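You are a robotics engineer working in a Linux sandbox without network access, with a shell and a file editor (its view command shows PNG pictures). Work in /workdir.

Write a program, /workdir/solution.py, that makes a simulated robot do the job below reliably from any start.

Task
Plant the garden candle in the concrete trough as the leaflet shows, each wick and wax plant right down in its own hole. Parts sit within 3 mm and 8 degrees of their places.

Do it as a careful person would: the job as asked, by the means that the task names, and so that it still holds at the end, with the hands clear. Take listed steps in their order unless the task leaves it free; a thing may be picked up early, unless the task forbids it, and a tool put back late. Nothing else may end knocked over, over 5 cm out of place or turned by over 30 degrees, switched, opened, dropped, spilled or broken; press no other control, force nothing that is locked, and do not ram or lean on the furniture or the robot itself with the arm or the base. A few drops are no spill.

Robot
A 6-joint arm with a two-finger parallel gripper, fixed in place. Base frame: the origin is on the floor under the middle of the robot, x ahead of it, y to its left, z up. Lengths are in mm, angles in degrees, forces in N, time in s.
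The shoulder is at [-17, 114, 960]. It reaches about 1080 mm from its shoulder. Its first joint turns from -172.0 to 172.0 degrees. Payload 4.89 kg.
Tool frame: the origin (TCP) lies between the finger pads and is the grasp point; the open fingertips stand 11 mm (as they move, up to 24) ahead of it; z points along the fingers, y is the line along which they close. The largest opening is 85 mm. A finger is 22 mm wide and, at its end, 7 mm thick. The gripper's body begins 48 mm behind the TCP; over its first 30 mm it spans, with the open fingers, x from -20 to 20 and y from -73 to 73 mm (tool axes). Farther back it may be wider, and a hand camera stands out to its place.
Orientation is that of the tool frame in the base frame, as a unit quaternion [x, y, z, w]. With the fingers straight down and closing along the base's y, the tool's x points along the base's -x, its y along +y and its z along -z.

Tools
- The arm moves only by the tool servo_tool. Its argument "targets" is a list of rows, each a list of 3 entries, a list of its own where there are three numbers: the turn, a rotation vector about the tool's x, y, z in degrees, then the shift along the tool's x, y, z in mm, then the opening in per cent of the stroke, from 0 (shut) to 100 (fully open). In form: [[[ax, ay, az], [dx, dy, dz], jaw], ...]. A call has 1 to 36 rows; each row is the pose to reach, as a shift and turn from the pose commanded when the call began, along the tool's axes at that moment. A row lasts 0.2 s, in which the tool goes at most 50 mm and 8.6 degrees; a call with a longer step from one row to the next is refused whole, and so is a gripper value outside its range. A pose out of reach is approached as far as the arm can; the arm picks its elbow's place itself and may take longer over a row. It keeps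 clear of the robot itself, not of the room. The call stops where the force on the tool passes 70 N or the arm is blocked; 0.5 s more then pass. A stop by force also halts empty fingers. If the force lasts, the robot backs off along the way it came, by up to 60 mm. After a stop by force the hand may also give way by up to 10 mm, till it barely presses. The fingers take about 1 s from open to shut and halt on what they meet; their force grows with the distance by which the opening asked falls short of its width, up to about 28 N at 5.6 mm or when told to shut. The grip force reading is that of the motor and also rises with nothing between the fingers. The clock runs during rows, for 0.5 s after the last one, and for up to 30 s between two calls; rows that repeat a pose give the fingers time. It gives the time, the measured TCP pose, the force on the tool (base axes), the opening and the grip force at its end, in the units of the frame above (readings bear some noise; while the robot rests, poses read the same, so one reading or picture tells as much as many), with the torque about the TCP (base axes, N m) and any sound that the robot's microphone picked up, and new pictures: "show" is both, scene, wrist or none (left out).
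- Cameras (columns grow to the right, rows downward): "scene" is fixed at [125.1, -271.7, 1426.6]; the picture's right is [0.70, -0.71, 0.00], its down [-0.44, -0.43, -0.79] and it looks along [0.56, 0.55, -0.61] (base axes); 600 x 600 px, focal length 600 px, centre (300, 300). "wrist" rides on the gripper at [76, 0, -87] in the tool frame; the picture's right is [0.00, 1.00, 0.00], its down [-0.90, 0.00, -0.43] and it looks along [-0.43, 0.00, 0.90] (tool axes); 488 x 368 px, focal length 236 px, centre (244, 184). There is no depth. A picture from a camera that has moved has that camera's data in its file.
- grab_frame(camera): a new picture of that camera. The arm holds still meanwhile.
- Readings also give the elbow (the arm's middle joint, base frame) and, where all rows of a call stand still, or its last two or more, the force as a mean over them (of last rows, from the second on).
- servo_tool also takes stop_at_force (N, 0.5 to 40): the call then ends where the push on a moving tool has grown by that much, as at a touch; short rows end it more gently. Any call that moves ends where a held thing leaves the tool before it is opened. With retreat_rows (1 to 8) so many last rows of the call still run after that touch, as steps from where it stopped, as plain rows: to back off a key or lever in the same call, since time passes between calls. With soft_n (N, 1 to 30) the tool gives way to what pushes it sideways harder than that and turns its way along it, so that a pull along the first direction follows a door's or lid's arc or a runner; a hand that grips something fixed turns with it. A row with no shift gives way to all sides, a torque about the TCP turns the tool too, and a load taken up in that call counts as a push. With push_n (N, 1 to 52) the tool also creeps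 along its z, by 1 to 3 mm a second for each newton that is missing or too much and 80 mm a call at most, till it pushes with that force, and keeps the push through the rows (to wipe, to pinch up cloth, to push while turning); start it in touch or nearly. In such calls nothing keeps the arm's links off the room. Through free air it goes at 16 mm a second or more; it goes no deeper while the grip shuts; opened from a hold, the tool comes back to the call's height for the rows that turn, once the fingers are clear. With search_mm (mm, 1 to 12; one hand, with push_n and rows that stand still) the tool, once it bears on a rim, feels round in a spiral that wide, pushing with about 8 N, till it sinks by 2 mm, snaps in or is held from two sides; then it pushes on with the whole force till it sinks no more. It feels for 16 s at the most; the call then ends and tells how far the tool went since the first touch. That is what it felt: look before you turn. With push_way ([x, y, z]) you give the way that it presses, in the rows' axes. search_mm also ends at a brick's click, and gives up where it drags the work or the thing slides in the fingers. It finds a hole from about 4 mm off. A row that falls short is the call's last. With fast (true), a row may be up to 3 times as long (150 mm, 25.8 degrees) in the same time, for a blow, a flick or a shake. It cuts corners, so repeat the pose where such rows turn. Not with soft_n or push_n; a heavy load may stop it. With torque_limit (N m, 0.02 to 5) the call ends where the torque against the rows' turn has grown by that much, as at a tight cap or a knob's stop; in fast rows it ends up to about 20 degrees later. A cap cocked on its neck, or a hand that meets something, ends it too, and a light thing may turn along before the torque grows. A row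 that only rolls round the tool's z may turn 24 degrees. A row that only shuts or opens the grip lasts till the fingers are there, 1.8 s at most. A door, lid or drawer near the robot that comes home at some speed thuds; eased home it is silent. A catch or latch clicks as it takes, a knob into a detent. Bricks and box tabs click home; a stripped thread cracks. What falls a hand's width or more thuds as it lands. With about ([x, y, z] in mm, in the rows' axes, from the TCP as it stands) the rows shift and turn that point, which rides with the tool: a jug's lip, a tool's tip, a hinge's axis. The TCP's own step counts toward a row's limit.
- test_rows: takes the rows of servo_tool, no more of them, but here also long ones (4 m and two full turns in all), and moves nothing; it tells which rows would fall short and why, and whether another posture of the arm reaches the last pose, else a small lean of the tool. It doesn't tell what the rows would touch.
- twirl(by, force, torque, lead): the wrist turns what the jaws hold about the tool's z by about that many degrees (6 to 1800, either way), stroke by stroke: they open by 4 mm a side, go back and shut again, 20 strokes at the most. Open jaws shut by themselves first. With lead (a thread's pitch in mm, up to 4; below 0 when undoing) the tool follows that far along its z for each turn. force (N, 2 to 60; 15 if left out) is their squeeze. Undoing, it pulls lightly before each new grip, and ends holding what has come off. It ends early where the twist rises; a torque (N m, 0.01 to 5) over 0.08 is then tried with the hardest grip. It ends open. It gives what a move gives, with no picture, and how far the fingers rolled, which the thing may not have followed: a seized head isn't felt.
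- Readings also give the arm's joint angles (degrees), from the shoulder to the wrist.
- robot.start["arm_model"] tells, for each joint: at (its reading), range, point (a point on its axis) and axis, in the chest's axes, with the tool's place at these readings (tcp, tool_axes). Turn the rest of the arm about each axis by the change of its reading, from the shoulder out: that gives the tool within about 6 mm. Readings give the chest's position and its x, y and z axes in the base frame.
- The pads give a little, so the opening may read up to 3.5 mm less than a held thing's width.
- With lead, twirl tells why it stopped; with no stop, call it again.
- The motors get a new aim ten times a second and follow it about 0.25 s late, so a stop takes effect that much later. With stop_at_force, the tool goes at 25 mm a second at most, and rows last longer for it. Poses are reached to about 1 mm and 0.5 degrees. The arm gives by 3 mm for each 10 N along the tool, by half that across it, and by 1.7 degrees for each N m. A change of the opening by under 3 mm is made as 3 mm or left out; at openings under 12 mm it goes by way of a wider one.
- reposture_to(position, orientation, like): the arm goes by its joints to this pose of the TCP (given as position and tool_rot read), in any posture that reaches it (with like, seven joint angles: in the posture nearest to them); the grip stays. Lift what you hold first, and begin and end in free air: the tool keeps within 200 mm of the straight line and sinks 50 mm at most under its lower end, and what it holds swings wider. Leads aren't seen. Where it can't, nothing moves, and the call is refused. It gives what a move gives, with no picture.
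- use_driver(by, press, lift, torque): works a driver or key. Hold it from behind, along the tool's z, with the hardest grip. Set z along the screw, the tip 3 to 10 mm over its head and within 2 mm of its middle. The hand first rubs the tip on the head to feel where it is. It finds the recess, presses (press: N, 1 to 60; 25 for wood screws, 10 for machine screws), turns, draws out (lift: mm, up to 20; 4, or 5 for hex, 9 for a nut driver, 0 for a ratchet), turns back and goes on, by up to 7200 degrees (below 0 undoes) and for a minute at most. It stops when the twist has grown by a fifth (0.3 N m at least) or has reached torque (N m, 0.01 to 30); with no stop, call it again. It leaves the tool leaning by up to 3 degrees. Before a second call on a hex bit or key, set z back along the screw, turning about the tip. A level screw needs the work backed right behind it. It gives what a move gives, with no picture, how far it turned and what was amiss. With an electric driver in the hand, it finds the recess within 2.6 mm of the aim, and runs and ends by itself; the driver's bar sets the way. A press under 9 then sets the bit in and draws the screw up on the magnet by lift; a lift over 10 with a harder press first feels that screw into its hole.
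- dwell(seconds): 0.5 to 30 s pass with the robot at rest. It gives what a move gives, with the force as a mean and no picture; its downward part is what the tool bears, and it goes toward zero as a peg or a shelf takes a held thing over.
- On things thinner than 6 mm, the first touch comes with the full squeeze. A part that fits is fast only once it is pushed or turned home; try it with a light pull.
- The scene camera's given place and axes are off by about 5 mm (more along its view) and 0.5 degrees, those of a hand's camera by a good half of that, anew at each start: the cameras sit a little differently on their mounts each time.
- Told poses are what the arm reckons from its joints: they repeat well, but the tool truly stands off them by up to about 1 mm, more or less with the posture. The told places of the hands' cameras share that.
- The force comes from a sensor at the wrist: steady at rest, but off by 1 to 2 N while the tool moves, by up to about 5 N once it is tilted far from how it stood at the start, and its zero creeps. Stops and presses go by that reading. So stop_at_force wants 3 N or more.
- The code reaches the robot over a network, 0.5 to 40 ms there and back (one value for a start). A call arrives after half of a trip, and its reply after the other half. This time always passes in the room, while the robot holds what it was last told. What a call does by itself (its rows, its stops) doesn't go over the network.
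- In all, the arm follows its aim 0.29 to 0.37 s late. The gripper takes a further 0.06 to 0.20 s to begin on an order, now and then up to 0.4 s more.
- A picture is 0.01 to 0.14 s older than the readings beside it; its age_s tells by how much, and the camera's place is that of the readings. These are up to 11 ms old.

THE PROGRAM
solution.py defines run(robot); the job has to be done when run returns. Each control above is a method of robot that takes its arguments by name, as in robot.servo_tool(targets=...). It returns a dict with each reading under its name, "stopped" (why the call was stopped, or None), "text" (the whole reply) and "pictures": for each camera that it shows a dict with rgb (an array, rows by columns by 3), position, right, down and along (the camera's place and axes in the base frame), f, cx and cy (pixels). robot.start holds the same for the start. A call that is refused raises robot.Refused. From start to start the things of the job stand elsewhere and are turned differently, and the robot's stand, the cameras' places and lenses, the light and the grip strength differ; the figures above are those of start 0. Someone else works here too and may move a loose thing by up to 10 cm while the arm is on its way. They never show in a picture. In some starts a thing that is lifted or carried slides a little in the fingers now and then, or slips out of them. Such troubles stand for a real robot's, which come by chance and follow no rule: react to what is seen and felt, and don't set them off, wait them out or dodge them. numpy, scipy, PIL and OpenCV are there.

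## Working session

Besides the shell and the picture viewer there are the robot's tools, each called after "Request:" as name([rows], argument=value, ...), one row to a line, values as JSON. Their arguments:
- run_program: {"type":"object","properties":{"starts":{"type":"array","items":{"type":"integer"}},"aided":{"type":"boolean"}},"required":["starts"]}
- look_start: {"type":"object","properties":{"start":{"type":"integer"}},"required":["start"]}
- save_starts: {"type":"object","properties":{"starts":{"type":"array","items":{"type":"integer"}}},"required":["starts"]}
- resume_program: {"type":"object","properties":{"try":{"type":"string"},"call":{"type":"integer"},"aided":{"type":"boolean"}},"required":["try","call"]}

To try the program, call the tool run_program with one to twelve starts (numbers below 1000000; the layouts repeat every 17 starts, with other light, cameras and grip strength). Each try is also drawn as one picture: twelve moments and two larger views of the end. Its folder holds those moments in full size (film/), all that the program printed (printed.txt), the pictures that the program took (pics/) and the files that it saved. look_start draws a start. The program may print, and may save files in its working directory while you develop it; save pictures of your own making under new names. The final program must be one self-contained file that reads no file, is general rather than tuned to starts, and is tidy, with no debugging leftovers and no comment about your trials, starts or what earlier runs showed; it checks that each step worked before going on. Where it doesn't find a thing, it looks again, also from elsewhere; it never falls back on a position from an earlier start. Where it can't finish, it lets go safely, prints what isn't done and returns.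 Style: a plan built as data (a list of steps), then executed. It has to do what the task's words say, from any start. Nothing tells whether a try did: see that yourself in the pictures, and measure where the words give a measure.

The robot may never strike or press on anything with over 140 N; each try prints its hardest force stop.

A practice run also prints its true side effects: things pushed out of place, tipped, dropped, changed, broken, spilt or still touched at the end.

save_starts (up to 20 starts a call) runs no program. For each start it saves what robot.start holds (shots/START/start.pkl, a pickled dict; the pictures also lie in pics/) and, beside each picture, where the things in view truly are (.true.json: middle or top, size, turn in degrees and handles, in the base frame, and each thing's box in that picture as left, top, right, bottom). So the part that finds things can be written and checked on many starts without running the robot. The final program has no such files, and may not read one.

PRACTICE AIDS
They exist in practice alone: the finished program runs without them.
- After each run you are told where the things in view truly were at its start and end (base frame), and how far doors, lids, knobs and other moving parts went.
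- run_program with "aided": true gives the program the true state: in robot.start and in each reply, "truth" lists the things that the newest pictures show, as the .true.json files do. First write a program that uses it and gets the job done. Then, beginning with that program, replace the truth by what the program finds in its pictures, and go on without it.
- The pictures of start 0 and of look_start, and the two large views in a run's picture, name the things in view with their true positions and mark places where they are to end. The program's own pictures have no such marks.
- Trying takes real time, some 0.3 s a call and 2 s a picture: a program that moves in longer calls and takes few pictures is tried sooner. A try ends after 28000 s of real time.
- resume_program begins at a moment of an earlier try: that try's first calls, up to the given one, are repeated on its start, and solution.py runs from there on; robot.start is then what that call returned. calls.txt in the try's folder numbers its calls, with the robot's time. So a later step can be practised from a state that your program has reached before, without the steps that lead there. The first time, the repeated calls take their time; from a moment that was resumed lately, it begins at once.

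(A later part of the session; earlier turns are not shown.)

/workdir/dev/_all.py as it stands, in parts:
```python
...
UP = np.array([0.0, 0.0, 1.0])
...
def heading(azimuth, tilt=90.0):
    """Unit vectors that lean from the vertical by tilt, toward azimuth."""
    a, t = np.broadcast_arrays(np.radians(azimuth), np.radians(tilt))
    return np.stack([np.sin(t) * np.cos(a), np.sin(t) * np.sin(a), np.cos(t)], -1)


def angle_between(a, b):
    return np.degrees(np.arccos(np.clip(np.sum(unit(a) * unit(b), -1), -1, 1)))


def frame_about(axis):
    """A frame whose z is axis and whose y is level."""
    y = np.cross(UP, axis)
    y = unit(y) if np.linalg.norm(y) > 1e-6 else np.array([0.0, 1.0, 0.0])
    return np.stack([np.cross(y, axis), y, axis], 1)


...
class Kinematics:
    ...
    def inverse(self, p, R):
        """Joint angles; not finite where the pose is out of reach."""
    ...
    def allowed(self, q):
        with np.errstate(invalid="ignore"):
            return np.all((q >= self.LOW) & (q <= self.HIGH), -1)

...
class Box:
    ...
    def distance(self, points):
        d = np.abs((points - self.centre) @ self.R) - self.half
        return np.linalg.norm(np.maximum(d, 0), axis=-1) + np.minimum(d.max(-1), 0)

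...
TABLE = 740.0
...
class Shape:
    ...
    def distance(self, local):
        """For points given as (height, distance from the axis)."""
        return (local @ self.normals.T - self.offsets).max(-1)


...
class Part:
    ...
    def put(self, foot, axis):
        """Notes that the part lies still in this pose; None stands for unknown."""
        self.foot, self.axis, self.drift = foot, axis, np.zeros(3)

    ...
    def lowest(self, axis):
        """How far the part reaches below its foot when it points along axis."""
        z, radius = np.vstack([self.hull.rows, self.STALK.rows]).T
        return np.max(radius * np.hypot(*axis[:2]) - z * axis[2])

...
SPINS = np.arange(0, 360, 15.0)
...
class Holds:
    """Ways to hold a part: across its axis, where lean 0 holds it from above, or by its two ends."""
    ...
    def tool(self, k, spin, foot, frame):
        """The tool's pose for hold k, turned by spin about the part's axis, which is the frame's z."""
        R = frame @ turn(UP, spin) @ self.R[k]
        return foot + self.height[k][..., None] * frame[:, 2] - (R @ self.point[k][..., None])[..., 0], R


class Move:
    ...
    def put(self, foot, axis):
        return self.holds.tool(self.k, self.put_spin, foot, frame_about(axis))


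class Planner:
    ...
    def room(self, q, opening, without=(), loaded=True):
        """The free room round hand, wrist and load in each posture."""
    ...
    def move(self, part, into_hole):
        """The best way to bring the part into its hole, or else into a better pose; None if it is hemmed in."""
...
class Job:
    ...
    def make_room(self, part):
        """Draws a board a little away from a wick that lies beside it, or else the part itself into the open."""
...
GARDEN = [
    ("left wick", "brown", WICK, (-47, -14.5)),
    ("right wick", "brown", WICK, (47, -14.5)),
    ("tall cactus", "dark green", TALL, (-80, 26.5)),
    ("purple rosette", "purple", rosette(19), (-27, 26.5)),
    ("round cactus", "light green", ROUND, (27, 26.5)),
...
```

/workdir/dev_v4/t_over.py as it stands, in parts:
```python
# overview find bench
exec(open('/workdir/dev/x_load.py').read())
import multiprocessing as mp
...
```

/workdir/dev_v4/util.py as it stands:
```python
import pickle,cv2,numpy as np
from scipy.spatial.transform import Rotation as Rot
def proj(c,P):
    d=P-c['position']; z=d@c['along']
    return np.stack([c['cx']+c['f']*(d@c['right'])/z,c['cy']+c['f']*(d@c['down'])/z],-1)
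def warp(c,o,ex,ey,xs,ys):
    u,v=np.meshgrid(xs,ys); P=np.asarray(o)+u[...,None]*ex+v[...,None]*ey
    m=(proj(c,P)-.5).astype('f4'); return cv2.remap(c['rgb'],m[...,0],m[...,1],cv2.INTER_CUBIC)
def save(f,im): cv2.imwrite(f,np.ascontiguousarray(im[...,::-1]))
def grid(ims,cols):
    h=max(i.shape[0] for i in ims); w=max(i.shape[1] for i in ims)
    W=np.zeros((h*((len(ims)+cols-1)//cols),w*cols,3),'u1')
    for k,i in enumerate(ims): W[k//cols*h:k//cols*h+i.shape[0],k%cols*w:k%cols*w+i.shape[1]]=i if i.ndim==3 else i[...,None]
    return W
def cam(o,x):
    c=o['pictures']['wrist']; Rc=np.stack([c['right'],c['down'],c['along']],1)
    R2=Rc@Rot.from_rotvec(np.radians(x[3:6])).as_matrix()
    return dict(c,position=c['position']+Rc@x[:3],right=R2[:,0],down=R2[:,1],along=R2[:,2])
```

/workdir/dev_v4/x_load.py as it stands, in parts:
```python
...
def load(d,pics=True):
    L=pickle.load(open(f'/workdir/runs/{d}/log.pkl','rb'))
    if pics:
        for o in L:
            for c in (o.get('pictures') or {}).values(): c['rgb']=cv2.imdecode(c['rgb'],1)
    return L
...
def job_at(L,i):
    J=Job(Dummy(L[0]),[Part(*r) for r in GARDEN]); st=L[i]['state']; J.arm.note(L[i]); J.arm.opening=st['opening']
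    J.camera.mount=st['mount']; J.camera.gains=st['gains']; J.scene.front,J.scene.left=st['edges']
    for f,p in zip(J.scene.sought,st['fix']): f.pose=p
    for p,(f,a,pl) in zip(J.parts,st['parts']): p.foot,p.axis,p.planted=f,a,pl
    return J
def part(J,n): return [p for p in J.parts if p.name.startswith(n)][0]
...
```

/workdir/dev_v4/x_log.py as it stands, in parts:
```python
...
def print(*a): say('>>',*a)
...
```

```bash
cd /workdir && cat dev/p6_scene.py
```

```text
# ---------------------------------------------------------------- the scene

class Scene:
    """Where everything is, as far as the pictures have shown it."""

    DEEP, LONG = 700.0, 1600.0
    ENOUGH = 30.0

    def __init__(self, parts):
        self.parts = parts
        self.trough = Trough([part.spot for part in parts])
        self.sought = [
            self.trough, Leaflet("leaflet"), Leaflet("leaflet"),
            Fixture("board", "wood", (112, 176), TABLE + 20), Fixture("board", "wood", (112, 176), TABLE + 20),
            Fixture("blue box", "blue", (165, 48), TABLE + 26), Fixture("pink box", "rose", (105, 52), TABLE + 34),
            Fixture("white box", "paper", (125, 44), TABLE + 40)]
        self.front = self.left = None

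    @property
    def fixtures(self):
        return [fixture for fixture in self.sought if fixture.pose is not None]

    @property
    def boards(self):
        return [fixture for fixture in self.fixtures if fixture.name == "board"]

    @property
    def region(self):
        return np.array([[self.front, self.left - self.LONG], [self.front + self.DEEP, self.left]])

    def solids(self, without=()):
        return [solid for fixture in self.fixtures if fixture not in without for solid in fixture.solids()]

    def placed(self, without=()):
        return [part for part in self.parts if part.foot is not None and part not in without]

    def distance(self, points, without=()):
        """From each point to the nearest thing on the table."""
        return np.min([thing.distance(points) for thing in self.solids(without) + self.placed(without)], 0)

    def twins(self, part):
        return [other for other in self.placed([part]) if other.colour == part.colour]

    def decoys(self, part):
        """Other things that show the part's colour."""
        printed = [solid for fixture in self.fixtures for solid in fixture.solids()
                   if fixture.name == "leaflet" or (fixture.colour, part.colour) == ("rose", "pink")]
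        twins = [Box(twin.centre, frame_about(twin.axis), [7, 7, twin.middle + 3]) for twin in self.twins(part)]
        return printed + twins

    def map_fixtures(self, views):
        self.front, self.left = table_edges(views)
        for fixture in self.sought:
            if fixture.pose is None:
                fixture.locate(views, *self.region, self.fixtures)

    def seat(self, part):
        """Where the part's foot belongs."""
        return self.trough.hole(part.spot) - part.kind.depth * UP

    def carry_along(self):
        for part in self.parts:
            if part.planted:
                part.put(self.seat(part), UP)

    def moved(self, views):
        """Fixtures whose edges aren't where they were. Those that are well seen are corrected."""
        doubtful = []
        for fixture in self.fixtures:
            pose, count, looked = fixture.refine(views, fixture.pose, self.fixtures)
            if looked > 25 and count < 0.25 * looked:
                doubtful.append(fixture)
            elif count > 40 and fixture is not self.trough:
                fixture.pose = pose
        return doubtful

    def sighting(self, part, views, centre, axis):
        return Sighting(part, part.keeping_pace(views), centre, axis, self.solids(), self.decoys(part))

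    def agreement(self, part, views):
        """How well each view agrees with the part's pose, leaving out those in which it would be hidden."""
        overlap, seen = self.sighting(part, views, part.centre, part.axis).overlaps(part.centre, part.axis)
        return overlap[seen > 0.3]

    def refit(self, part, views, centre, axis):
        """A pose near the given one, and how well each view that sees it agrees."""
        sighting = self.sighting(part, views, centre, axis)
        if axis[2] < 1:
            centre, axis, _ = sighting.fit(centre, axis)
        if angle_between(axis, UP) < (27 if part.has_stem or sighting.floor > TABLE else 6):
            centre, axis = sighting.fit_upright(centre)[0], UP
        overlap, seen = sighting.overlaps(centre, axis)
        foot = centre - part.middle * axis
        gap = foot[2] - part.lowest(axis) - TABLE
        return foot - (gap if gap < 3 else 0) * UP, axis, overlap[seen > 0.3]

    def unrest(self, part, foot, axis):
        """By how many millimetres a pose floats, overhangs its support or cuts into something."""
        points = foot + part.points @ frame_about(axis).T
        gaps = np.minimum(self.distance(points, [part]), points[:, 2] - TABLE)
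        support = cv2.convexHull(points[gaps < max(gaps.min(), 0) + 4, :2].astype("f4"))
        overhang = -cv2.pointPolygonTest(support, (foot + part.middle * axis)[:2].tolist(), True)
        holes = self.trough.place(self.trough.holes)
        in_hole = axis[2] > 0.94 and (np.linalg.norm(holes[:, :2] - foot[:2], axis=1).min() < 4
                                      or any(board.solids()[0].distance(foot) < 0 for board in self.boards))
        return np.maximum(np.array([gaps.min(), overhang, 0 if in_hole else -gaps.min()]) - 3, 0).sum()

    def likelier(self, part, upright, leaning):
        """Of two fits, the one that suits both the pictures and the way things come to rest."""
        costs = [cost * (1 + 0.08 * min(self.unrest(part, centre - part.middle * axis, axis), 6))
                 for centre, axis, cost in (upright, leaning)]
        on_its_head = angle_between(leaning[1], UP) > 160
        return upright if costs[0] < (1.4 if on_its_head else 1.1) * costs[1] else leaning

    def find(self, part, views, agreeing=np.min):
        """Sets the part's pose from these views; false if they don't show it."""
        around = self.trough.pose if part.last_seen is None else part.last_seen
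        guesses = part.guesses(part.keeping_pace(views), self.solids(), self.decoys(part), self.region, around[:2])
        found = []
        before = [] if part.foot is None else [(part.centre, part.axis)]
        for guess, known in itertools.chain(before, zip(guesses, [None] * 10)):
            seeing = [view for view in views if view.sample(view.free, guess[None, None])[1].item() > 0.5]
            seeing = sorted(seeing, key=lambda view: np.linalg.norm(view.at - guess))[:4]
            if not seeing:
                continue
            centre, axis, _ = self.likelier(part, *self.sighting(part, seeing, guess, None).search(guess, known))
            foot, axis, overlaps = self.refit(part, seeing, centre, axis if part.has_stem or axis[2] > 0 else -axis)
            if len(overlaps) and all(twin.distance(foot + part.middle * axis) > 3 for twin in self.twins(part)):
                doubt = min(0.015 * self.unrest(part, foot, axis), 0.3 if len(overlaps) > 1 else 0.1)
                found.append((agreeing(overlaps) - 0.1 / len(overlaps) - doubt, foot, axis))
                if found[-1][0] > 0.62:
                    break
        quality, foot, axis = max(found, key=lambda item: item[0], default=(0, None, None))
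        if quality > (0.5 if agreeing is np.min else 0.4):
            part.foot, part.axis = foot, axis
            return True
        return False

    def gaps(self, centres, radii, without=()):
        """The free room round each set of balls. Fingers may come closer to flat tops than to the rest."""
        x, y, z = np.moveaxis(centres, -1, 0)
        room = np.minimum(np.minimum(z - TABLE + 2, self.left - 4 - y), self.front + self.DEEP - x)
        room = np.minimum(room - radii, self.ENOUGH).ravel()
        points, radii = centres.reshape(-1, 3), np.broadcast_to(radii, x.shape).ravel()
        reach = radii + self.ENOUGH
        for k, thing in enumerate(self.solids(without) + self.placed(without)):
            low, high = thing.bounds
            near = np.flatnonzero(points[:, 2] - reach < high[2])
            for i in (0, 1):
                near = near[np.abs(points[near, i] - (low[i] + high[i]) / 2) < reach[near] + (high[i] - low[i]) / 2]
            wax = 2 * (k == 0) * (points[near, 2] > high[2])
            room[near] = np.minimum(room[near], thing.distance(points[near]) - radii[near] + wax)
        return room.reshape(x.shape).min(-1)


# ---------------------------------------------------------------- planning

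DOWN = np.diag([-1.0, 1.0, -1.0])
LEANS = np.r_[np.arange(-112.5, 113, 7.5), -150, -135, -120, 120, 135, 150]
SPINS = np.arange(0, 360, 15.0)

# Where on the pad a part is gripped (behind the fingertip, off its middle) and how much that is disliked.
PAD_SPOTS = [(11, 0, 0), (7.5, 0, 3), (5.5, 0, 6), (5.5, 4, 9), (5.5, -4, 9)]
CORNER_SPOTS = [(2.6, 0, 15), (2.2, 8.5, 25), (2.2, -8.5, 25)]


class Holds:
    """Ways to hold a part: across its axis, where lean 0 holds it from above, or by its two ends."""

    def __init__(self, part, endways=False):
        self.endways = endways
        self.width = part.hull.top if endways else part.kind.width
        if endways:
            ways = [(-90, twist, part.hull.top / 2, 40) for twist in (-90, 90)]
        else:
            ways = [(lean, 0, height, 3 * k) for lean in LEANS for k, height in enumerate(part.kind.grips)]
        spots = PAD_SPOTS + (CORNER_SPOTS if part.kind is WICK else [])
        lean, twist, self.height, extra, depth, side, cost = np.array([a + b for a in ways for b in spots]).T
        self.cost = cost + extra
        self.R = DOWN @ turn([0, 1.0, 0], lean) @ turn(UP, twist)
        self.point = np.stack([side, 0 * side, fingertip(self.width) - depth], 1)

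    def tool(self, k, spin, foot, frame):
        """The tool's pose for hold k, turned by spin about the part's axis, which is the frame's z."""
        R = frame @ turn(UP, spin) @ self.R[k]
        return foot + self.height[k][..., None] * frame[:, 2] - (R @ self.point[k][..., None])[..., 0], R


class Move:
    """One way to take a part and put it somewhere: into its hole, or down on the table at rest."""

    def __init__(self, part, holds, k, opening, pick_spin, put_spin, rest):
        self.part, self.frame = part, frame_about(part.axis)
        self.holds, self.k, self.opening = holds, k, opening
        self.pick_spin, self.put_spin, self.rest = pick_spin, put_spin, rest

    def pick(self):
        frame = swing(self.frame[:, 2], self.part.axis) @ self.frame
        return self.holds.tool(self.k, self.pick_spin, self.part.foot, frame)

    def put(self, foot, axis):
        return self.holds.tool(self.k, self.put_spin, foot, frame_about(axis))


class Planner:
    BACK, LIFT, LET_GO = 45.0, 35.0, 8.0
    PACE = np.array([1, 1, 1, 0.45, 0.45, 0.2])
    # How much wider than the part the fingers open, the least room round them, and the dislike of that.
    MARGINS = [(14, 2.0, 0), (8, 1.5, 20), (6, -1.0, 80)]

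    def __init__(self, arm, scene):
        self.arm, self.kin, self.scene = arm, arm.kin, scene
        self.load = np.zeros((0, 3))
        self.shunned = []

    def room(self, q, opening, without=(), loaded=True):
        """The free room round hand, wrist and load in each posture."""
        load = self.load if loaded else self.load[:0]
        hand = hand_balls(round(min(opening, STROKE)))
        p, R = self.kin.forward(q)
        local = np.concatenate([hand[:, :3], load])
        links, link_radii = self.kin.balls(q)
        centres = np.concatenate([p[:, None] + local @ R.transpose(0, 2, 1), links], 1)
        radii = np.r_[hand[:, 3] + 2 * (hand[:, 2] < -40), np.zeros(len(load)), link_radii + 7]
        return self.scene.gaps(centres.astype("f4"), radii.astype("f4"), without)

    def effort(self, q):
        """Dislike of postures that are far away, near a limit or have given trouble."""
        cost = 0.03 * np.abs((q - self.arm.q) * self.PACE).sum(1)
        cost += 0.6 * np.maximum(15 - np.minimum(q - self.kin.LOW, self.kin.HIGH - q), 0).sum(1)
        for bad in self.shunned:
            cost += 60 * np.exp(-np.abs(q - bad).max(1) / 25)
        return cost

    def rate(self, p, R, stages, without, least):
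        """The cost of each pose. Stages are (way back along the tool, shift, opening) from it."""
        tilt = angle_between(R[:, :, 2], -UP)
        live = np.flatnonzero(tilt < 85)
        room = np.full(len(p), np.inf)
        for back, shift, opening in stages:
            q = self.kin.inverse(p[live] - back * R[live, :, 2] + shift, R[live])
            reached = self.kin.allowed(q)
            live, q = live[reached], q[reached]
            room[live] = np.minimum(room[live], self.room(q, opening, without, loaded=False))
            live = live[room[live] > least]
        cost = np.full(len(p), np.inf)
        cost[live] = (self.effort(self.kin.inverse(p[live], R[live])) + (tilt[live] / 10) ** 2
                      + 1.2 * np.maximum(7 - room[live], 0) ** 2)
        return cost

    def best_spins(self, part, holds, wanted, spins, foot, axis, opening, least):
        """For each hold, the lowest cost of using it on a part in this pose, and the spin for that."""
        stages = [(back, 0, opening) for back in (0, 15, 30, self.BACK)]
        stages += [(0, up * UP, holds.width) for up in (0, 15, self.LIFT)]
        k = np.repeat(np.flatnonzero(wanted), len(spins))
        p, R = holds.tool(k, np.resize(spins, len(k)), foot, frame_about(axis))
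        cost = np.full((len(wanted), len(spins)), np.inf)
        cost[wanted] = self.rate(p, R, stages, [part], least).reshape(-1, len(spins))
        return cost.min(1), spins[cost.argmin(1)]

    def free_places(self, count):
        """Bare places on the table, well within reach."""
        scene = self.scene
        x, y = np.meshgrid(np.arange(scene.front + 70, 850, 15), scene.trough.pose[1] + np.arange(-360, 361, 15))
        points = np.stack([x.ravel(), y.ravel(), np.full(x.size, TABLE + 15)], 1)
        room = np.minimum(scene.distance(points), scene.left - 100 - points[:, 1])
        out = np.linalg.norm(points[:, :2] - self.kin.base[:2], axis=1)
        scores = np.minimum(room, 110) - 0.15 * np.abs(out - 560) - 0.03 * np.linalg.norm(points - self.arm.p, axis=1)
        scores[room < 45] = -np.inf
        for _ in range(count):
            if np.isfinite(scores.max()):
                best = points[scores.argmax()]
                yield np.r_[best[:2], TABLE]
                scores[np.linalg.norm(points - best, axis=1) < 90] = -np.inf

    def rests(self, part):
        """Poses in which the part could be laid down, and how much each is disliked."""
        tilt = angle_between(part.axis, UP)
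        for place, lying, way in itertools.product(self.free_places(3), part.kind.rests, (60, 90, 120, -60, -90, -120)):
            axis = heading(np.degrees(np.arctan2(place[1], place[0])) + way, lying)
            foot = place - part.middle * axis * [1, 1, 0] + part.lowest(axis) * UP
            yield (foot, axis), 50 + 0.6 * lying + 80 * (lying > tilt - 15)

    def moves(self, part, holds, into_hole, spare, least):
        """Each goal's best move with these holds, and its cost."""
        opening, loose = min(holds.width + spare, STROKE), holds.width + self.LET_GO
        everything = np.ones(len(holds.cost), bool)
        picks, spins = self.best_spins(part, holds, everything, SPINS, part.foot, part.axis, opening, least)
        picks = picks + holds.cost
        wanted = np.isfinite(picks)

        def best(rest, detour, *goal):
            puts, put_spins = self.best_spins(part, holds, wanted, *goal)
            k = np.argmin(picks + puts)
            return picks[k] + puts[k] + detour, Move(part, holds, k, opening, spins[k], put_spins[k], rest)

        found = []
        if wanted.any() and into_hole and not holds.endways:
            found.append(best(None, 0, SPINS, self.scene.seat(part), UP, loose, 1.0))
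        if wanted.any() and not (found and found[0][0] < 70):
            level = np.array([0.0, 180.0])
            found += [best(rest, detour, level, *rest, loose, 2.0) for rest, detour in self.rests(part)]
        return found

    def move(self, part, into_hole):
        """The best way to bring the part into its hole, or else into a better pose; None if it is hemmed in."""
        cost, move = np.inf, None
        for spare, least, worry in self.MARGINS[:2 if self.shunned else 3]:
            for holds in (Holds(part), Holds(part, endways=True)):
                for new, other in self.moves(part, holds, into_hole, spare, least):
                    if new + worry < cost:
                        cost, move = new + worry, other
                if cost < worry + 130:
                    return move
        return move

    def aim(self, move):
        """The tool's pose that seats the held part in its hole, with the trough as it stands now."""
        part, holds, seat = move.part, move.holds, self.scene.seat(move.part)
        only = np.arange(len(holds.cost)) == move.k
        costs, spins = self.best_spins(part, holds, only, SPINS, seat, UP, holds.width + self.LET_GO, 0.0)
        if not np.isfinite(costs[move.k]):
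            raise Trouble("there is no room for the hand at its hole")
        move.put_spin = spins[move.k]
        return move.put(seat, UP)

    def touch(self, spot, shifts, without):
        """The best pose for the shut fingertips to rest on a spot and go through these shifts, or None."""
        azimuth, lean, spin = (a.ravel() for a in np.meshgrid(np.arange(0, 360, 45), [0, 15, 30], SPINS))
        R = Rotation.from_rotvec(heading(azimuth) * lean[:, None], degrees=True).as_matrix() @ turn(UP, spin) @ DOWN
        p = spot - fingertip(0) * R[:, :, 2]
        costs = self.rate(p, R, [(0, shift, 0) for shift in (0, 20 * UP, 55 * UP, *shifts)], without, 1.5)
        return (p[costs.argmin()], R[costs.argmin()]) if np.isfinite(costs.min()) else None

    def ways_out(self, points, without):
        """Level directions in which a body can slide, those toward the most room first."""
        ways = heading(SPINS)
        moved = points + np.arange(0, 41, 10)[:, None, None, None] * ways[:, None]
        room = np.minimum(self.scene.distance(moved, without), moved[..., 0] - self.scene.front - 10).min(-1)
        return [ways[k] for k in np.argsort(-room[-1]) if room[:, k].min() > room[0, k] - 2]

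    def viewpoint(self, marks, earlier, distance, slants, beside=None, without=()):
        """A posture from which the camera sees the marks from a new side.

        With a part in hand, beside is the posture that it is bound for; it is then kept low and off the table's edge.
        """
        point = marks.mean(0)
        azimuth, slant, roll, way = (a.ravel() for a in np.meshgrid(
            np.arange(0, 360, 30), slants, np.arange(0, 360, 30), distance * np.array([1, 1.25, 1.6])))
        out = heading(azimuth, slant)
        side = heading(azimuth + 90)
        frames = np.stack([np.cross(side, -out), side, -out], -1)
        R = frames @ turn(UP, roll) @ turn([0, 1.0, 0], CAMERA_SLANT - 9)
        eyes = point + way[:, None] * out
        q = self.kin.inverse(eyes - R @ CAMERA_AT, R)
        good = self.kin.allowed(q)
        q, out, way = q[good], out[good], way[good]
        cost = self.effort(q) + 25 * (way / distance - 1) + 0.1 * angle_between(R[good, :, 2], -UP)
        if beside is not None:
            x, _, z = self.kin.forward(q)[0].T
            cost += 0.15 * np.abs((q - beside) * self.PACE).sum(1)
            cost += 0.3 * (z - TABLE) + 0.2 * np.maximum(self.scene.front + 150 - x, 0)
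        for view in earlier:
            cost += 0.8 * np.maximum(65 - angle_between(out, view.at - point), 0)
        lines = marks[:, None, None] + np.linspace(8, 0.9 * distance, 20)[:, None, None] * out
        cost += 90 * (self.scene.distance(lines, without) < 2).any(1).mean(0)
        cost[self.room(q, self.arm.opening) < 18] = np.inf
        if not np.isfinite(cost).any():
            raise Trouble("there is no place from which to look")
        return q[cost.argmin()]

    def raised(self, q, height):
        """The posture with the shoulder raised till the tool is at this height, its direction kept."""
        options = q - np.outer(np.arange(0, 50), [0, 1, 0, 1, 0, 0])
        options = options[self.kin.allowed(options) | (np.arange(50) == 0)]
        return options[np.abs(self.kin.forward(options)[0][:, 2] - height).argmin()]

    def route(self, goal):
        """Corners of a free way in joint space."""
        if not np.isfinite(goal).all():
            raise Trouble("it is out of reach")
        start, routes = self.arm.q, []
        for height in (None, 830, 850, 870, 890, 920, 960, 1020, 1100, 1200):
            corners = [start] + ([self.raised(q, height) for q in (start, goal)] if height else []) + [goal]
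            corners = [start] + [b for a, b in zip(corners, corners[1:]) if np.abs(a - b).max() > 0.01]
            q = np.concatenate([start[None]] + [np.linspace(a, b, int(np.abs((b - a) * self.PACE).max() * 1.5) + 2)
                                                for a, b in zip(corners, corners[1:])])
            room = self.room(q, self.arm.opening)
            run = np.cumsum(np.r_[0, np.abs(np.diff(q, axis=0) * self.PACE).max(1)])
            needed = np.minimum(np.minimum(room[0] - 1 + 1.5 * run, room[-1] - 1 + 1.5 * (run[-1] - run)), 20)
            routes.append(((room - needed).min(), corners))
            if routes[-1][0] >= 0:
                break
        shortfall, corners = max(routes, key=lambda item: item[0])
        if shortfall < -12:
            self.shunned.append(goal)
            raise Trouble("the way is blocked")
        return corners
```

```bash
cd /workdir && cat dev/x_load.py dev/x_log.py; ls dev; ls runs | tr '\n' ' '
```

```text
import sys,time,glob,re,os; sys.path.insert(0,'/workdir/dev')
from util import *
exec(open('/workdir/dev/_all.py').read())
np.set_printoptions(linewidth=220,suppress=True,precision=1)
def load(d,pics=True):
    L=pickle.load(open(f'/workdir/runs/{d}/log.pkl','rb'))
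    if pics:
        for o in L:
            for c in (o.get('pictures') or {}).values(): c['rgb']=cv2.imdecode(c['rgb'],1)
    return L
class Dummy:
    def __init__(s,o): s.start=o; s.Refused=KeyError
def job_at(L,i):
    J=Job(Dummy(L[0]),[Part(*r) for r in GARDEN]); st=L[i]['state']; J.arm.note(L[i]); J.arm.opening=st['opening']
    J.camera.mount=st['mount']; J.camera.gains=st['gains']; J.scene.front,J.scene.left=st['edges']
    for f,p in zip(J.scene.sought,st['fix']): f.pose=p
    for p,(f,a,pl) in zip(J.parts,st['parts']): p.foot,p.axis,p.planted=f,a,pl
    return J
def part(J,n): return [p for p in J.parts if p.name.startswith(n)][0]
def truth(o,n): return [t for t in o.get('truth') or [] if 'size' in t and n.split()[-1 if 'wick' in n else 0] in t['name'] and 'box' not in t['name']]
def pics(L,idx,cols=3,sc=1,out='/tmp/a.png'):
    ims=[]
    for i in idx:
        im=L[i]['pictures']['wrist']['rgb'].copy(); cv2.putText(im,str(i),(3,14),0,.5,(255,0,0),1); ims.append(cv2.resize(im,None,fx=sc,fy=sc,interpolation=cv2.INTER_AREA))
    save(out,grid(ims,cols))
def overlay(J,P,views,poses=()):
    ims=[]
    for v in views:
        im=v.rgb.astype('u1').copy(); m=v.layer(P.colour)>0
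        im[(cv2.dilate(m.astype('u1'),np.ones((3,3)))>0)&~m]=(255,255,0)
        for (f,a),c in zip([(P.foot,P.axis)]+list(poses),[(255,0,0),(0,0,255)]):
            px=v.project(f+P.outline.points@frame_about(a).T)[0]; cv2.polylines(im,[cv2.convexHull((px*16).astype('i4'))],True,c,1,cv2.LINE_AA,4)
        c=np.clip(v.project(P.centre)[0].astype(int),[80,80],[408,288]); ims.append(cv2.resize(im[c[1]-80:c[1]+80,c[0]-80:c[0]+80],None,fx=2,fy=2))
    return ims


import pickle, sys, time, traceback, builtins
_run=run
class Rec:
    def __init__(s,robot): s.r=robot; s.start=robot.start; s.log=[robot.start]; s.Refused=robot.Refused; s.t=time.process_time()
    def __getattr__(s,n):
        f=getattr(s.r,n)
        def g(**k):
            fr=sys._getframe(1); st=[]; part=None
            while fr:
                if type(fr.f_locals.get('self')).__name__=='Job':
                    if fr.f_code.co_name not in('run_through','go'): st.append(fr.f_code.co_name)
                    part=part or (fr.f_code.co_name!='inspect' and fr.f_locals.get('part',None)); s.job=fr.f_locals['self']
                fr=fr.f_back
            cpu=time.process_time()-s.t
            o=f(**k); s.t=time.process_time(); o['tag']='/'.join(st[::-1]); o['part']=getattr(part,'name',''); o['args']={a:b for a,b in k.items() if a!='targets'}; s.log.append(o)
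            J=s.job; o['state']=dict(mount=J.camera.mount.copy(),gains=J.camera.gains.copy(),edges=(J.scene.front,J.scene.left),fix=[f.pose for f in J.scene.sought],parts=[(p.foot,p.axis,p.planted) for p in J.parts],q=J.arm.q,opening=J.arm.opening)
            say('#%d'%(len(s.log)-1),o['part'][:6],'/'.join(st[::-1][-3:]),'t',o.get('clock'),'cpu %.1f'%cpu,o.get('position'),'tilt %d'%angle_between(Rotation.from_quat(o['tool_rot']).as_matrix()[:,2],-UP) if 'tool_rot' in o else '','F',o.get('ft_force'),'w',o.get('width'),'P'*bool(o.get('pictures')),(o.get('stopped') or '')[:70],o.get('the tool went since the first touch',''))
            return o
        return g
LINES=[]
def say(*a): LINES.append(' '.join(str(x) for x in a))
def print(*a): say('>>',*a)
_move=Planner.move
def _logged_move(self,part,into_hole):
    move=_move(self,part,into_hole)
    print("move", part.name, part.centre.round(1), "tilt", angle_between(part.axis, UP).round(), *(("k", move.k, "ends" * move.holds.endways, "rest", move.rest and angle_between(move.rest[1], UP).round()) if move else ("DRAW",)), *([f"drift {np.linalg.norm(part.drift):.1f}"] * int(part.drift.any())))
    return move
Planner.move=_logged_move
_line=Arm.line
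def _logged_line(self,p,R=None,step=25.0):
    fr=sys._getframe(1)
    if fr.f_code.co_name=='press_home' and 'height' in fr.f_locals: print("press height", round(fr.f_locals['height'],1))
    return _line(self,p,R,step)
Arm.line=_logged_line
def run(robot):
    r=Rec(robot)
    try: _run(r)
    except Exception: say('>> CRASH',traceback.format_exc())
    for o in r.log:
        for c in (o.get('pictures') or {}).values(): c['rgb']=cv2.imencode('.png',np.ascontiguousarray(c['rgb']))[1]
    pickle.dump(r.log,open('log.pkl','wb')); open('trace.txt','w').write('\n'.join(LINES)+'\n')
    builtins.print(LINES[-1][-300:])
_all.py
base0.py
e1.py
e2.py
e3.py
e4.py
e5.py
e_block.py
e_drag.py
e_self.py
ed.py
final_a.py
mk_cases.py
mk_wick.py
mk_wick2.py
mont.py
moves.py
p0_head.py
p1_geom.py
p2_view.py
p3_arm.py
p4_fix.py
p5_part.py
p6_scene.py
p7_job.py
rep.py
t_bundle.py
t_cal.py
t_cal2.py
t_cases.py
t_col.py
t_col2.py
t_exam.py
t_fix.py
t_moves.py
t_over.py
t_part.py
t_prof.py
t_prof2.py
t_ratio.py
t_wick.py
t_wick2.py
util.py
verify.py
x_drop.py
x_load.py
x_log.py
x_off.py
x_resume.py
x_world.py
002_start1 003_start0 005_start9 006_start5 007_start5 008_start0 008_start10 008_start11 008_start12 008_start13 008_start15 008_start16 008_start2 008_start3 008_start7 008_start8 008_start9 009_start13 009_start5 010_start0 010_start10 010_start11 010_start12 010_start14 010_start15 010_start16 010_start2 010_start3 010_start7 010_start8 010_start9 011_start7 012_start7 013_start12 014_start1 014_start12 014_start16 014_start2 014_start3 014_start4 014_start6 014_start7 015_start0 015_start10 015_start11 015_start13 015_start14 015_start15 015_start5 015_start8 015_start9 016_start11 017_start11 018_start18 018_start19 018_start20 018_start21 018_start23 018_start24 018_start28 018_start29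 018_start33 019_start10 019_start13 019_start14 019_start15 019_start2 019_start29 019_start5 019_start8 019_start9 020_start0 020_start1 021_start1700 021_start1701 021_start1702 021_start1703 021_start1704 021_start1705 021_start1706 021_start1707 021_start1708 022_start1702 022_start1706 023_start3400 023_start3401 023_start3403 023_start3404 023_start3406 023_start3407 023_start3411 023_start3416 024_start5100 024_start5101 024_start5102 024_start5103 024_start5104 024_start5105 024_start5106 024_start5107 024_start5108 025_start5109 025_start5110 025_start5111 025_start5112 025_start5113 025_start5114 025_start5115 025_start5116 
```

```bash
cd /workdir && cat dev/p4_fix.py | sed -n 100,330p; sed -n 1,110p dev/p5_part.py
```

```text
            arms, normals, offsets = rows[:, :2] - pose[:2], rows[:, 3:5], rows[:, 6]
            A = np.c_[normals, np.radians(arms[:, 0] * normals[:, 1] - arms[:, 1] * normals[:, 0])]
            fit = least_squares(lambda d: np.r_[A @ d - offsets, 0.3 * d], np.zeros(3), loss="soft_l1")
            pose = pose + fit.x
        return pose, np.sum(np.abs(fit.fun[:-3]) < 3.5), looked

    def locate(self, views, low, high, others):
        """Searches a region for the thing, beside the others; false if it isn't there."""
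        taken = [solid for other in others if other is not self for solid in other.solids()]
        found = []
        for guess in self.guesses(views, low, high, 8):
            if all(solid.distance(np.r_[guess[:2], TABLE + 10]) > 10 for solid in taken):
                pose, count, looked = self.refine(views, guess, others)
                if count > max(0.35 * looked, 12):
                    found.append((count ** 2 / looked, pose))
        if found:
            self.pose = max(found, key=lambda item: item[0])[1]
        return bool(found)


class Leaflet(Fixture):
    """A card that leans back; it is found by the blank strip along its foot."""

    YAWS = np.arange(-135, -44, 3)
    OPEN_BACK = True
    HEIGHT = 292.0
    LEAN = turn([1.0, 0, 0], -25)

    def __init__(self, name):
        super().__init__(name, "paper", (420, 28), TABLE)

    def on_face(self, x, up, behind=0.0):
        return np.array([0, -self.half[1], TABLE]) + self.LEAN @ [x, behind, up]

    def outline(self, eye):
        points = [self.on_face(x, 0) for x in np.linspace(-200, 200, 21)]
        normals = [(0, -1, 0)] * len(points)
        for side, up in itertools.product((-1, 1), range(20, 200, 20)):
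            points.append(self.on_face(side * self.half[0], up))
            normals.append((side, 0, 0))
        return np.array(points), np.array(normals, float)

    def solids(self):
        centre = self.place(self.on_face(0, self.HEIGHT / 2, 30))
        return [Box(centre, turn(UP, self.pose[2]) @ self.LEAN, [self.half[0] + 3, 33, self.HEIGHT / 2 + 5])]


class Trough(Fixture):
    """The concrete trough. Its own x runs to the right as seen from the label, which is at -y."""

    WAX = 781.0
    RIM = 786.0

    def __init__(self, holes):
        super().__init__("trough", "wax", (238, 108), self.WAX, self.RIM)
        self.holes = np.array([(x, y, self.WAX) for x, y in holes])

    def solids(self):
        mid = (TABLE + self.RIM) / 2
        body = self.block([0, 0, (TABLE + self.WAX) / 2], [125, 60, (self.WAX - TABLE) / 2])
        return ([body] + [self.block([0, y, mid], [125, 3, mid - TABLE]) for y in (-57, 57)]
                + [self.block([x, 0, mid], [3, 60, mid - TABLE]) for x in (-122, 122)])

    def hole(self, spot):
        return self.place([*spot, self.WAX])

    @staticmethod
    def dark_disc(view, point):
        """The middle of the empty hole that a view shows near point, or None."""
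        if angle_between(view.at - point, UP) > 52:
            return None
        u, v = np.meshgrid(*[np.arange(-18, 18.1, 0.4)] * 2)
        points = point + np.stack([u, v, 0 * u], -1)
        grey, seen = view.sample(view.rgb.mean(-1), points)
        wax = view.sample(view.layer("wax"), points)[0] * seen
        ground = cv2.morphologyEx(grey, cv2.MORPH_CLOSE, cv2.getStructuringElement(cv2.MORPH_ELLIPSE, (35, 35)))
        dark = np.clip((0.8 - grey / np.maximum(ground, 1)) / 0.25, 0, 1)
        middle = np.zeros(2)
        for radius in (10, 8, 6.5, 6.5):
            away = np.hypot(u - middle[0], v - middle[1])
            weight = dark * (away < radius)
            if weight.sum() < 60:
                return None
            middle = np.array([(weight * u).sum(), (weight * v).sum()]) / weight.sum()
        ring = (away > 7) & (away < 9)
        width = 0.8 * np.sqrt(weight.sum() / np.pi)
        if 6.5 < width < 10.5 and wax[ring].mean() > 0.85 and dark[ring].mean() < 0.05:
            return point + [*middle, 0]
        return None

    def sightings(self, views, pose):
        """Rows of view, hole (own frame) and where that view shows it."""
        found = [(view, hole, self.dark_disc(view, self.place(hole, pose)))
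                 for view in views for hole in self.holes]
        return [row for row in found if row[2] is not None]

    def locate(self, views, low, high, others):
        before = self.pose
        if not super().locate(views, low, high, others):
            return False
        both = [self.pose, self.pose + [0, 0, 180]]
        if before is None:
            self.pose = max(both, key=lambda pose: len(self.sightings(views, pose)))
        else:
            self.pose = max(both, key=lambda pose: np.cos(np.radians(pose[2] - before[2])))
        return True

    def settle(self, views):
        """Corrects the pose by the empty holes; tells how many were seen."""
        rows = self.sightings(views, self.pose)
        if rows:
            holes, seen = np.array([row[1] for row in rows]), np.array([row[2] for row in rows])
            start = self.pose

            def misfit(pose):
                return np.r_[(self.place(holes, pose) - seen)[:, :2].ravel(), (pose - start) * [0.02, 0.02, 0.5]]

            self.pose = least_squares(misfit, start, loss="soft_l1", f_scale=0.4).x
        return len(rows)

    def calibrate(self, views, camera):
        """Finds how the camera sits on its mount from the holes; tells the misfit in pixels."""
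        for _ in range(3):
            rows = [(view, hole, view.project(point)[0]) for view, hole, point in self.sightings(views, self.pose)]
            if len(rows) < 12:
                return np.inf

            def misfit(x):
                for view in views:
                    view.seat(x[:6])
                errors = [view.project(self.place(hole, x[6:]))[0] - pixel for view, hole, pixel in rows]
                return np.r_[np.ravel(errors), x[:3] / 8, x[3:6] / 1.2]

            x = least_squares(misfit, np.r_[camera.mount, self.pose], loss="soft_l1", f_scale=0.4).x
            error = np.sqrt(np.mean(misfit(x) ** 2))
            camera.mount, self.pose = x[:6], x[6:]
        return error


def table_edges(views):
    """The x of the table's front edge, where grey begins, and the y of its dark left edge."""
    x, y = np.meshgrid(np.arange(280.0, 1000, 2), np.arange(0.0, 950, 2))
    points = np.stack([x, y, np.full(x.shape, TABLE)], -1)
    grey, count, groove, grooves = np.zeros((4,) + x.shape)
    for view in views:
        pale, seen = view.sample((view.hsv[..., 1] < 0.07).astype("f4"), points)
        grey += pale * seen
        count += seen
        light = np.log(view.sample(view.hsv[..., 2], points)[0] + 5)
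        whole = np.minimum(np.roll(seen, 10, 0), np.roll(seen, -10, 0)) * pale > 0.9
        groove += whole * (np.minimum(np.roll(light, 10, 0), np.roll(light, -10, 0)) - light)
        grooves += whole
    near = y[:, 0] < 650
    share = grey[near].sum(0) / np.maximum(count[near].sum(0), 1)
    front = x[0, np.argmax(np.convolve(share, [1] * 10 + [-1] * 10, "same")[15:-15]) + 15]
    top = (x[0] > front + 20) & (x[0] < front + 420)
    depth = groove[:, top].sum(1) / (grooves[:, top].sum(1) + 100)
    return front, y[np.argmax(depth * (y[:, 0] > 600)), 0]


# ---------------------------------------------------------------- wicks and wax plants

STEM, STEM_RADIUS = 13.0, 3.8
AROUND = heading(np.arange(0, 360, 22.5))


class Shape:
    """A body of revolution, given as (height above the foot, radius) rows."""

    def __init__(self, rows):
        self.rows = np.array(rows, float)
        self.points = np.concatenate([radius * AROUND + z * UP for z, radius in self.rows])
        self.radius, self.top = self.rows[:, 1].max(), self.rows[-1, 0]
        corners = np.vstack([[self.rows[0, 0], 0], self.rows, [self.top, 0]])
        self.normals = unit(np.diff(corners, axis=0) @ [[0, 1], [-1, 0]])
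        self.offsets = np.sum(self.normals * corners[1:], 1)

    def grown(self, margin):
        return Shape(self.rows + np.c_[np.linspace(-margin, margin, len(self.rows)), np.full(len(self.rows), margin)])

    def distance(self, local):
        """For points given as (height, distance from the axis)."""
        return (local @ self.normals.T - self.offsets).max(-1)


def scaled(rows, radius):
    return Shape([(z, share * radius) for z, share in rows])


class Kind:
    """outline is what a picture shows and hull what a finger meets. grips are the heights at which
    the sides are straight, rests the tilts at which it lies still, depth how far it enters its hole."""

    def __init__(self, radius, outline, hull, grips, rests, depth=STEM):
        self.outline, self.hull = scaled(outline, radius), scaled(hull, radius)
        self.width = 2 * radius - 0.7
        self.grips, self.rests, self.depth = grips, rests, depth


def rosette(radius):
    return Kind(radius, [(13.2, 0.77), (25, 0.92), (31, 0.78), (40.3, 0.33)],
                [(13, 0.82), (19, 1), (27, 1), (39, 0.38)], [23], [48, 90, 135])


BLOOM = Kind(17, [(13.3, 0.78), (26, 0.87), (32, 0.63), (39, 0.2)],
             [(13, 0.82), (19, 1), (27, 1), (39, 0.38)], [23], [62, 90, 131])
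ROUND = Kind(17, [(14, 0.78), (21, 0.96), (36, 0.93), (45, 0.45)],
             [(13, 0.78), (20, 1), (33, 1), (48, 0.38)], [27], [90, 121])
TALL = Kind(12, [(14, 0.78), (21, 0.87), (65.5, 0.85), (69, 0.53)],
            [(13, 0.85), (19, 1), (62, 1), (71, 0.45)], [38, 52], [90])
WICK = Kind(4, [(0, 0.85), (52, 0.85)], [(z, 1) for z in (0, 13, 26, 39, 52)], [37, 28], [90], depth=15)


class Part:
    """A wick or a plant. foot is the end that goes into the hole; axis points away from it."""

    STALK = Shape([(0, STEM_RADIUS), (STEM, STEM_RADIUS)])

    def __init__(self, name, colour, kind, spot):
        self.name, self.colour, self.kind, self.spot = name, colour, kind, spot
        self.outline, self.hull = kind.outline, kind.hull
        self.has_stem = self.hull.rows[0, 0] > 0
        self.points = np.concatenate([self.hull.points, self.STALK.points])
        heights = np.linspace(self.outline.rows[0, 0], self.outline.top)
        self.middle = np.average(heights, weights=np.interp(heights, *self.outline.rows.T) ** 2)
        self.reach = self.hull.top / 2 + 10
        self.foot = self.axis = self.last_seen = None
        self.drift, self.time = np.zeros(3), 0.0
        self.planted = False

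    def put(self, foot, axis):
        """Notes that the part lies still in this pose; None stands for unknown."""
        self.foot, self.axis, self.drift = foot, axis, np.zeros(3)

    @property
    def centre(self):
        return self.foot + self.middle * self.axis

    @property
    def bounds(self):
        ends = self.foot + np.outer([0, self.hull.top], self.axis)
        return np.array([ends.min(0) - self.hull.radius, ends.max(0) + self.hull.radius])

    def advance(self, time):
        """Carries the pose on to this time; it changes only for a part that creeps."""
        self.foot, self.time = self.foot + (time - self.time) * self.drift, time

    def keeping_pace(self, views):
        """The views as a camera that crept along with the part would have had them."""
        return [view.shifted((self.time - view.time) * self.drift) for view in views]

    def measure_drift(self, first, second):
        """Sets how fast the part creeps, from two pictures taken from one place."""
        offsets = np.stack(np.meshgrid(*[np.arange(-60.0, 61)] * 2, 0), -1)[:, :, 0]
        near = np.linalg.norm(offsets, axis=-1) < self.reach + 12
        points = self.centre + (first.time - self.time) * self.drift + offsets
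        (a, seen_a), (b, seen_b) = (view.sample(view.layer(self.colour), points) for view in (first, second))
        a, b = (mask * near * seen_a * seen_b for mask in (a, b))
        shift = np.tensordot(b / (b.sum() + 1) - a / (a.sum() + 1), offsets)
        drift = shift / (second.time - first.time)
        self.drift = drift * (0.6 < np.linalg.norm(drift) < 6)

    def lowest(self, axis):
        """How far the part reaches below its foot when it points along axis."""
        z, radius = np.vstack([self.hull.rows, self.STALK.rows]).T
        return np.max(radius * np.hypot(*axis[:2]) - z * axis[2])

    def distance(self, points):
```

```bash
cd /workdir && cat > dev/t_far.py <<'E'
exec(open('/workdir/dev/x_load.py').read())
L=load('019_start13',pics=False)
i=[k for k,o in enumerate(L) if o.get('part','').startswith('yellow')][0]
J=job_at(L,i); S=J.scene; PL=J.planner
print(S.front,S.left,[(f.name,f.pose) for f in S.fixtures])
P=part(J,'yellow'); print(P.foot)
for y in range(620,760,15):
    row=''
    for x in range(780,1000,20):
        P.put(np.array([x,y,740.]),UP)
        if S.distance(P.centre,[P])<17 or y>S.left-15: row+='#'; continue
        m=PL.move(P,True)
        row+='.' if m is None else ('r' if m.rest else 'H')
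    print(y,row,flush=True)
P.put(np.array([877,698,740.]),UP)
h=Holds(P); k=np.repeat(np.arange(len(h.cost)),len(SPINS)); p,R=h.tool(k,np.resize(SPINS,len(k)),P.foot,frame_about(UP))
q=J.arm.kin.inverse(p,R); fin=np.isfinite(q).all(1); al=J.arm.kin.allowed(q); tilt=angle_between(R[:,:,2],-UP)
print(len(k),fin.sum(),al.sum(),(al&(tilt<85)).sum())
r=PL.room(q[al&(tilt<85)],h.width+8,[P]); o=np.argsort(-r)[:15]
for j in o: print(r[j].round(1),q[al&(tilt<85)][j],tilt[al&(tilt<85)][j].round(),R[al&(tilt<85)][j][:,2])
E
time OMP_NUM_THREADS=1 python dev/t_far.py
```

```text
500.0 814.0 [('trough', array([723.4, 308.1, 269.5])), ('leaflet', array([930.6, 320.8, -80.1])), ('leaflet', array([ 987.6, -425.4,  -90.1])), ('board', array([728.1,  58.1,  78.3])), ('board', array([710.3, 512.4,  90.3])), ('blue box', array([648.9, -99.7,   2.1])), ('pink box', array([ 624.4, -184.5,   -3.7])), ('white box', array([ 808.7, -154.4,   98.6]))]
[887.7 631.1 742. ]
620 HHHHHHHH...
635 HHHHHHHH...
650 HHHHHHH....
665 HHHHHHr....
680 HHHHHH.....
695 HHHHHr.....
710 HHHHH......
725 HHHH.......
740 HHHr.......
755 HHr........
4440 86 31 31
3.6 [ 30.9  89.4  13.8 147.4  80.1 169.9] 45.0 [ 0.5  0.5 -0.7]
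3.6 [ 30.9  89.4  13.8 147.4  80.1 -10.1] 45.0 [ 0.5  0.5 -0.7]
-18.0 [ 30.6  89.5  17.9 159.1  78.6  -8.9] 52.0 [ 0.6  0.6 -0.6]
-21.1 [ 30.6  88.9  19.6 160.2  78.6  -8.9] 52.0 [ 0.6  0.6 -0.6]
-22.4 [ 30.6  89.7  18.1 159.5  78.6  -8.9] 52.0 [ 0.6  0.6 -0.6]
-24.3 [ 30.5  88.4  21.2 161.2  78.6  -8.9] 52.0 [ 0.6  0.6 -0.6]
-24.5 [ 30.6  91.3  15.1 158.   78.7  -8.9] 52.0 [ 0.6  0.6 -0.6]
-25.1 [ 27.2  91.6  13.8 153.   64.6 -21.4] 53.0 [ 0.4  0.7 -0.6]
-25.1 [ 27.2  91.6  13.8 153.   64.6 158.6] 53.0 [ 0.4  0.7 -0.6]
-28.9 [ 34.1  91.9  13.1 157.4  93.3   2.5] 53.0 [ 0.7  0.4 -0.6]
-32.2 [ 34.1  91.1  15.3 158.7  93.3   2.5] 53.0 [ 0.7  0.4 -0.6]
-33.3 [ 34.1  92.1  13.3 157.8  93.3   2.5] 53.0 [ 0.7  0.4 -0.6]
-35.6 [ 34.2  90.4  17.2 160.   93.3   2.5] 53.0 [ 0.7  0.4 -0.6]
-46.7 [ 34.2  93.2  15.7 168.8  93.7   2.1] 60.0 [ 0.8  0.4 -0.5]
-50.0 [ 34.2  93.8  15.1 168.8  93.7   2.1] 60.0 [ 0.8  0.4 -0.5]
real	0m23.728s
user	0m22.524s
sys	0m0.357s
```

```bash
cd /workdir && cat > dev/t_reach.py <<'E'
exec(open('/workdir/dev/x_load.py').read())
import multiprocessing as mp
LOGS='023_start3400 023_start3401 019_start2 023_start3403 023_start3404 019_start5 023_start3406 023_start3407 019_start8 019_start9 019_start10 023_start3411 019_start29 019_start13 019_start14 019_start15 023_start3416'.split()
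class Reached(Exception): pass
def states(n):
    f=f'/tmp/states{n}.pkl'
    if not os.path.exists(f):
        L=load(LOGS[n],pics=False); out={}
        for o in L: o.pop('pictures',None)
        for name,*_ in GARDEN:
            i=[k for k,o in enumerate(L) if o.get('part')==name and 'bring' in o['tag']][0]
            out[name]=[L[0],L[i]]
        pickle.dump(out,open(f,'wb'))
    return pickle.load(open(f,'rb'))
def verdict(J,P):
    m=J.planner.move(P,True)
    if m is not None: return 'r' if m.rest else 'H'
    def stop(*a): raise Reached
    J.reach_over=stop
    try: J.make_room(P)
    except Reached: return 'D'
    except Trouble: return '.'
def one(n):
    out=[]
    for name,L in states(n).items():
        J=job_at(L,1); P=part(J,name); S=J.scene
        if 'wick' in name or P.foot is None: continue
        foot,axis=P.foot.copy(),P.axis; foot[2]=TABLE+P.lowest(axis)
        for d,a in itertools.product((55,100),range(0,360,30)):
            P.put(foot+d*heading(a+15*(d<80)),axis); c=P.centre
            pts=P.foot+P.points@frame_about(axis).T
            if S.distance(pts,[P]).min()<3 or c[1]>S.left-35 or c[0]<S.front+25: continue
            if ONLY is not None and (n,name,d,a) not in ONLY: continue
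            out.append((n,name,d,a,c.round(),round(angle_between(axis,UP)),round(np.hypot(c[0]-60,c[1])),round(S.distance(pts,[P]).min()),verdict(J,P)))
    return out
ONLY=None
if __name__=='__main__':
    if len(sys.argv)>1: ONLY={r[:4] for r in pickle.load(open('/tmp/reach.pkl','rb')) if r[-1] in sys.argv[1]}
    with mp.Pool(2) as p: R=sum(p.map(one,range(17),1),[])
    if ONLY is None: pickle.dump(R,open('/tmp/reach.pkl','wb'))
    for r in R:
        if r[-1] in '.D' or ONLY: print(*r)
    print({k:sum(r[-1]==k for r in R) for k in 'HrD.'})
E
time OMP_NUM_THREADS=1 python dev/t_reach.py > /tmp/reach.txt 2>&1; tail -120 /tmp/reach.txt
```

```text
0 round cactus 55 0 [1020.  509.  760.] 175 1086 72 .
0 round cactus 55 30 [1006.  533.  760.] 175 1086 97 .
0 round cactus 55 60 [981. 548. 760.] 175 1072 115 .
0 round cactus 55 330 [1020.  480.  760.] 175 1073 44 .
0 round cactus 100 0 [1067.  495.  760.] 175 1122 65 .
0 round cactus 100 30 [1053.  545.  760.] 175 1133 111 .
0 round cactus 100 60 [1017.  581.  760.] 175 1119 144 .
0 round cactus 100 90 [967. 595. 760.] 175 1084 133 .
0 round cactus 100 330 [1053.  445.  760.] 175 1088 14 .
6 round cactus 100 330 [980. 342. 768.] 0 981 14 .
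8 yellow bloom 100 30 [966. 546. 755.] 131 1058 143 .
8 yellow bloom 100 300 [929. 410. 755.] 131 961 11 D
13 yellow bloom 55 0 [932. 637. 758.] 50 1080 81 .
13 yellow bloom 55 30 [918. 662. 758.] 50 1083 108 .
13 yellow bloom 55 60 [893. 676. 758.] 50 1073 126 .
13 yellow bloom 55 300 [918. 584. 758.] 50 1038 31 D
13 yellow bloom 55 330 [932. 609. 758.] 50 1063 53 .
13 yellow bloom 100 0 [979. 623. 758.] 50 1110 68 .
13 yellow bloom 100 30 [966. 673. 758.] 50 1128 115 .
13 yellow bloom 100 60 [929. 709. 758.] 50 1122 153 .
13 yellow bloom 100 90 [879. 723. 758.] 50 1092 160 .
13 yellow bloom 100 330 [966. 573. 758.] 50 1071 18 .
14 purple rosette 100 30 [908.   8. 756.] 132 848 20 .
16 orange rosette 55 330 [937. 473. 765.] 0 996 6 D
16 orange rosette 100 0 [984. 487. 765.] 0 1044 21 .
16 orange rosette 100 30 [970. 537. 765.] 0 1057 70 .
{'H': 1456, 'r': 177, 'D': 3, '.': 23}
real	9m24.123s
user	17m35.263s
sys	0m18.442s
```

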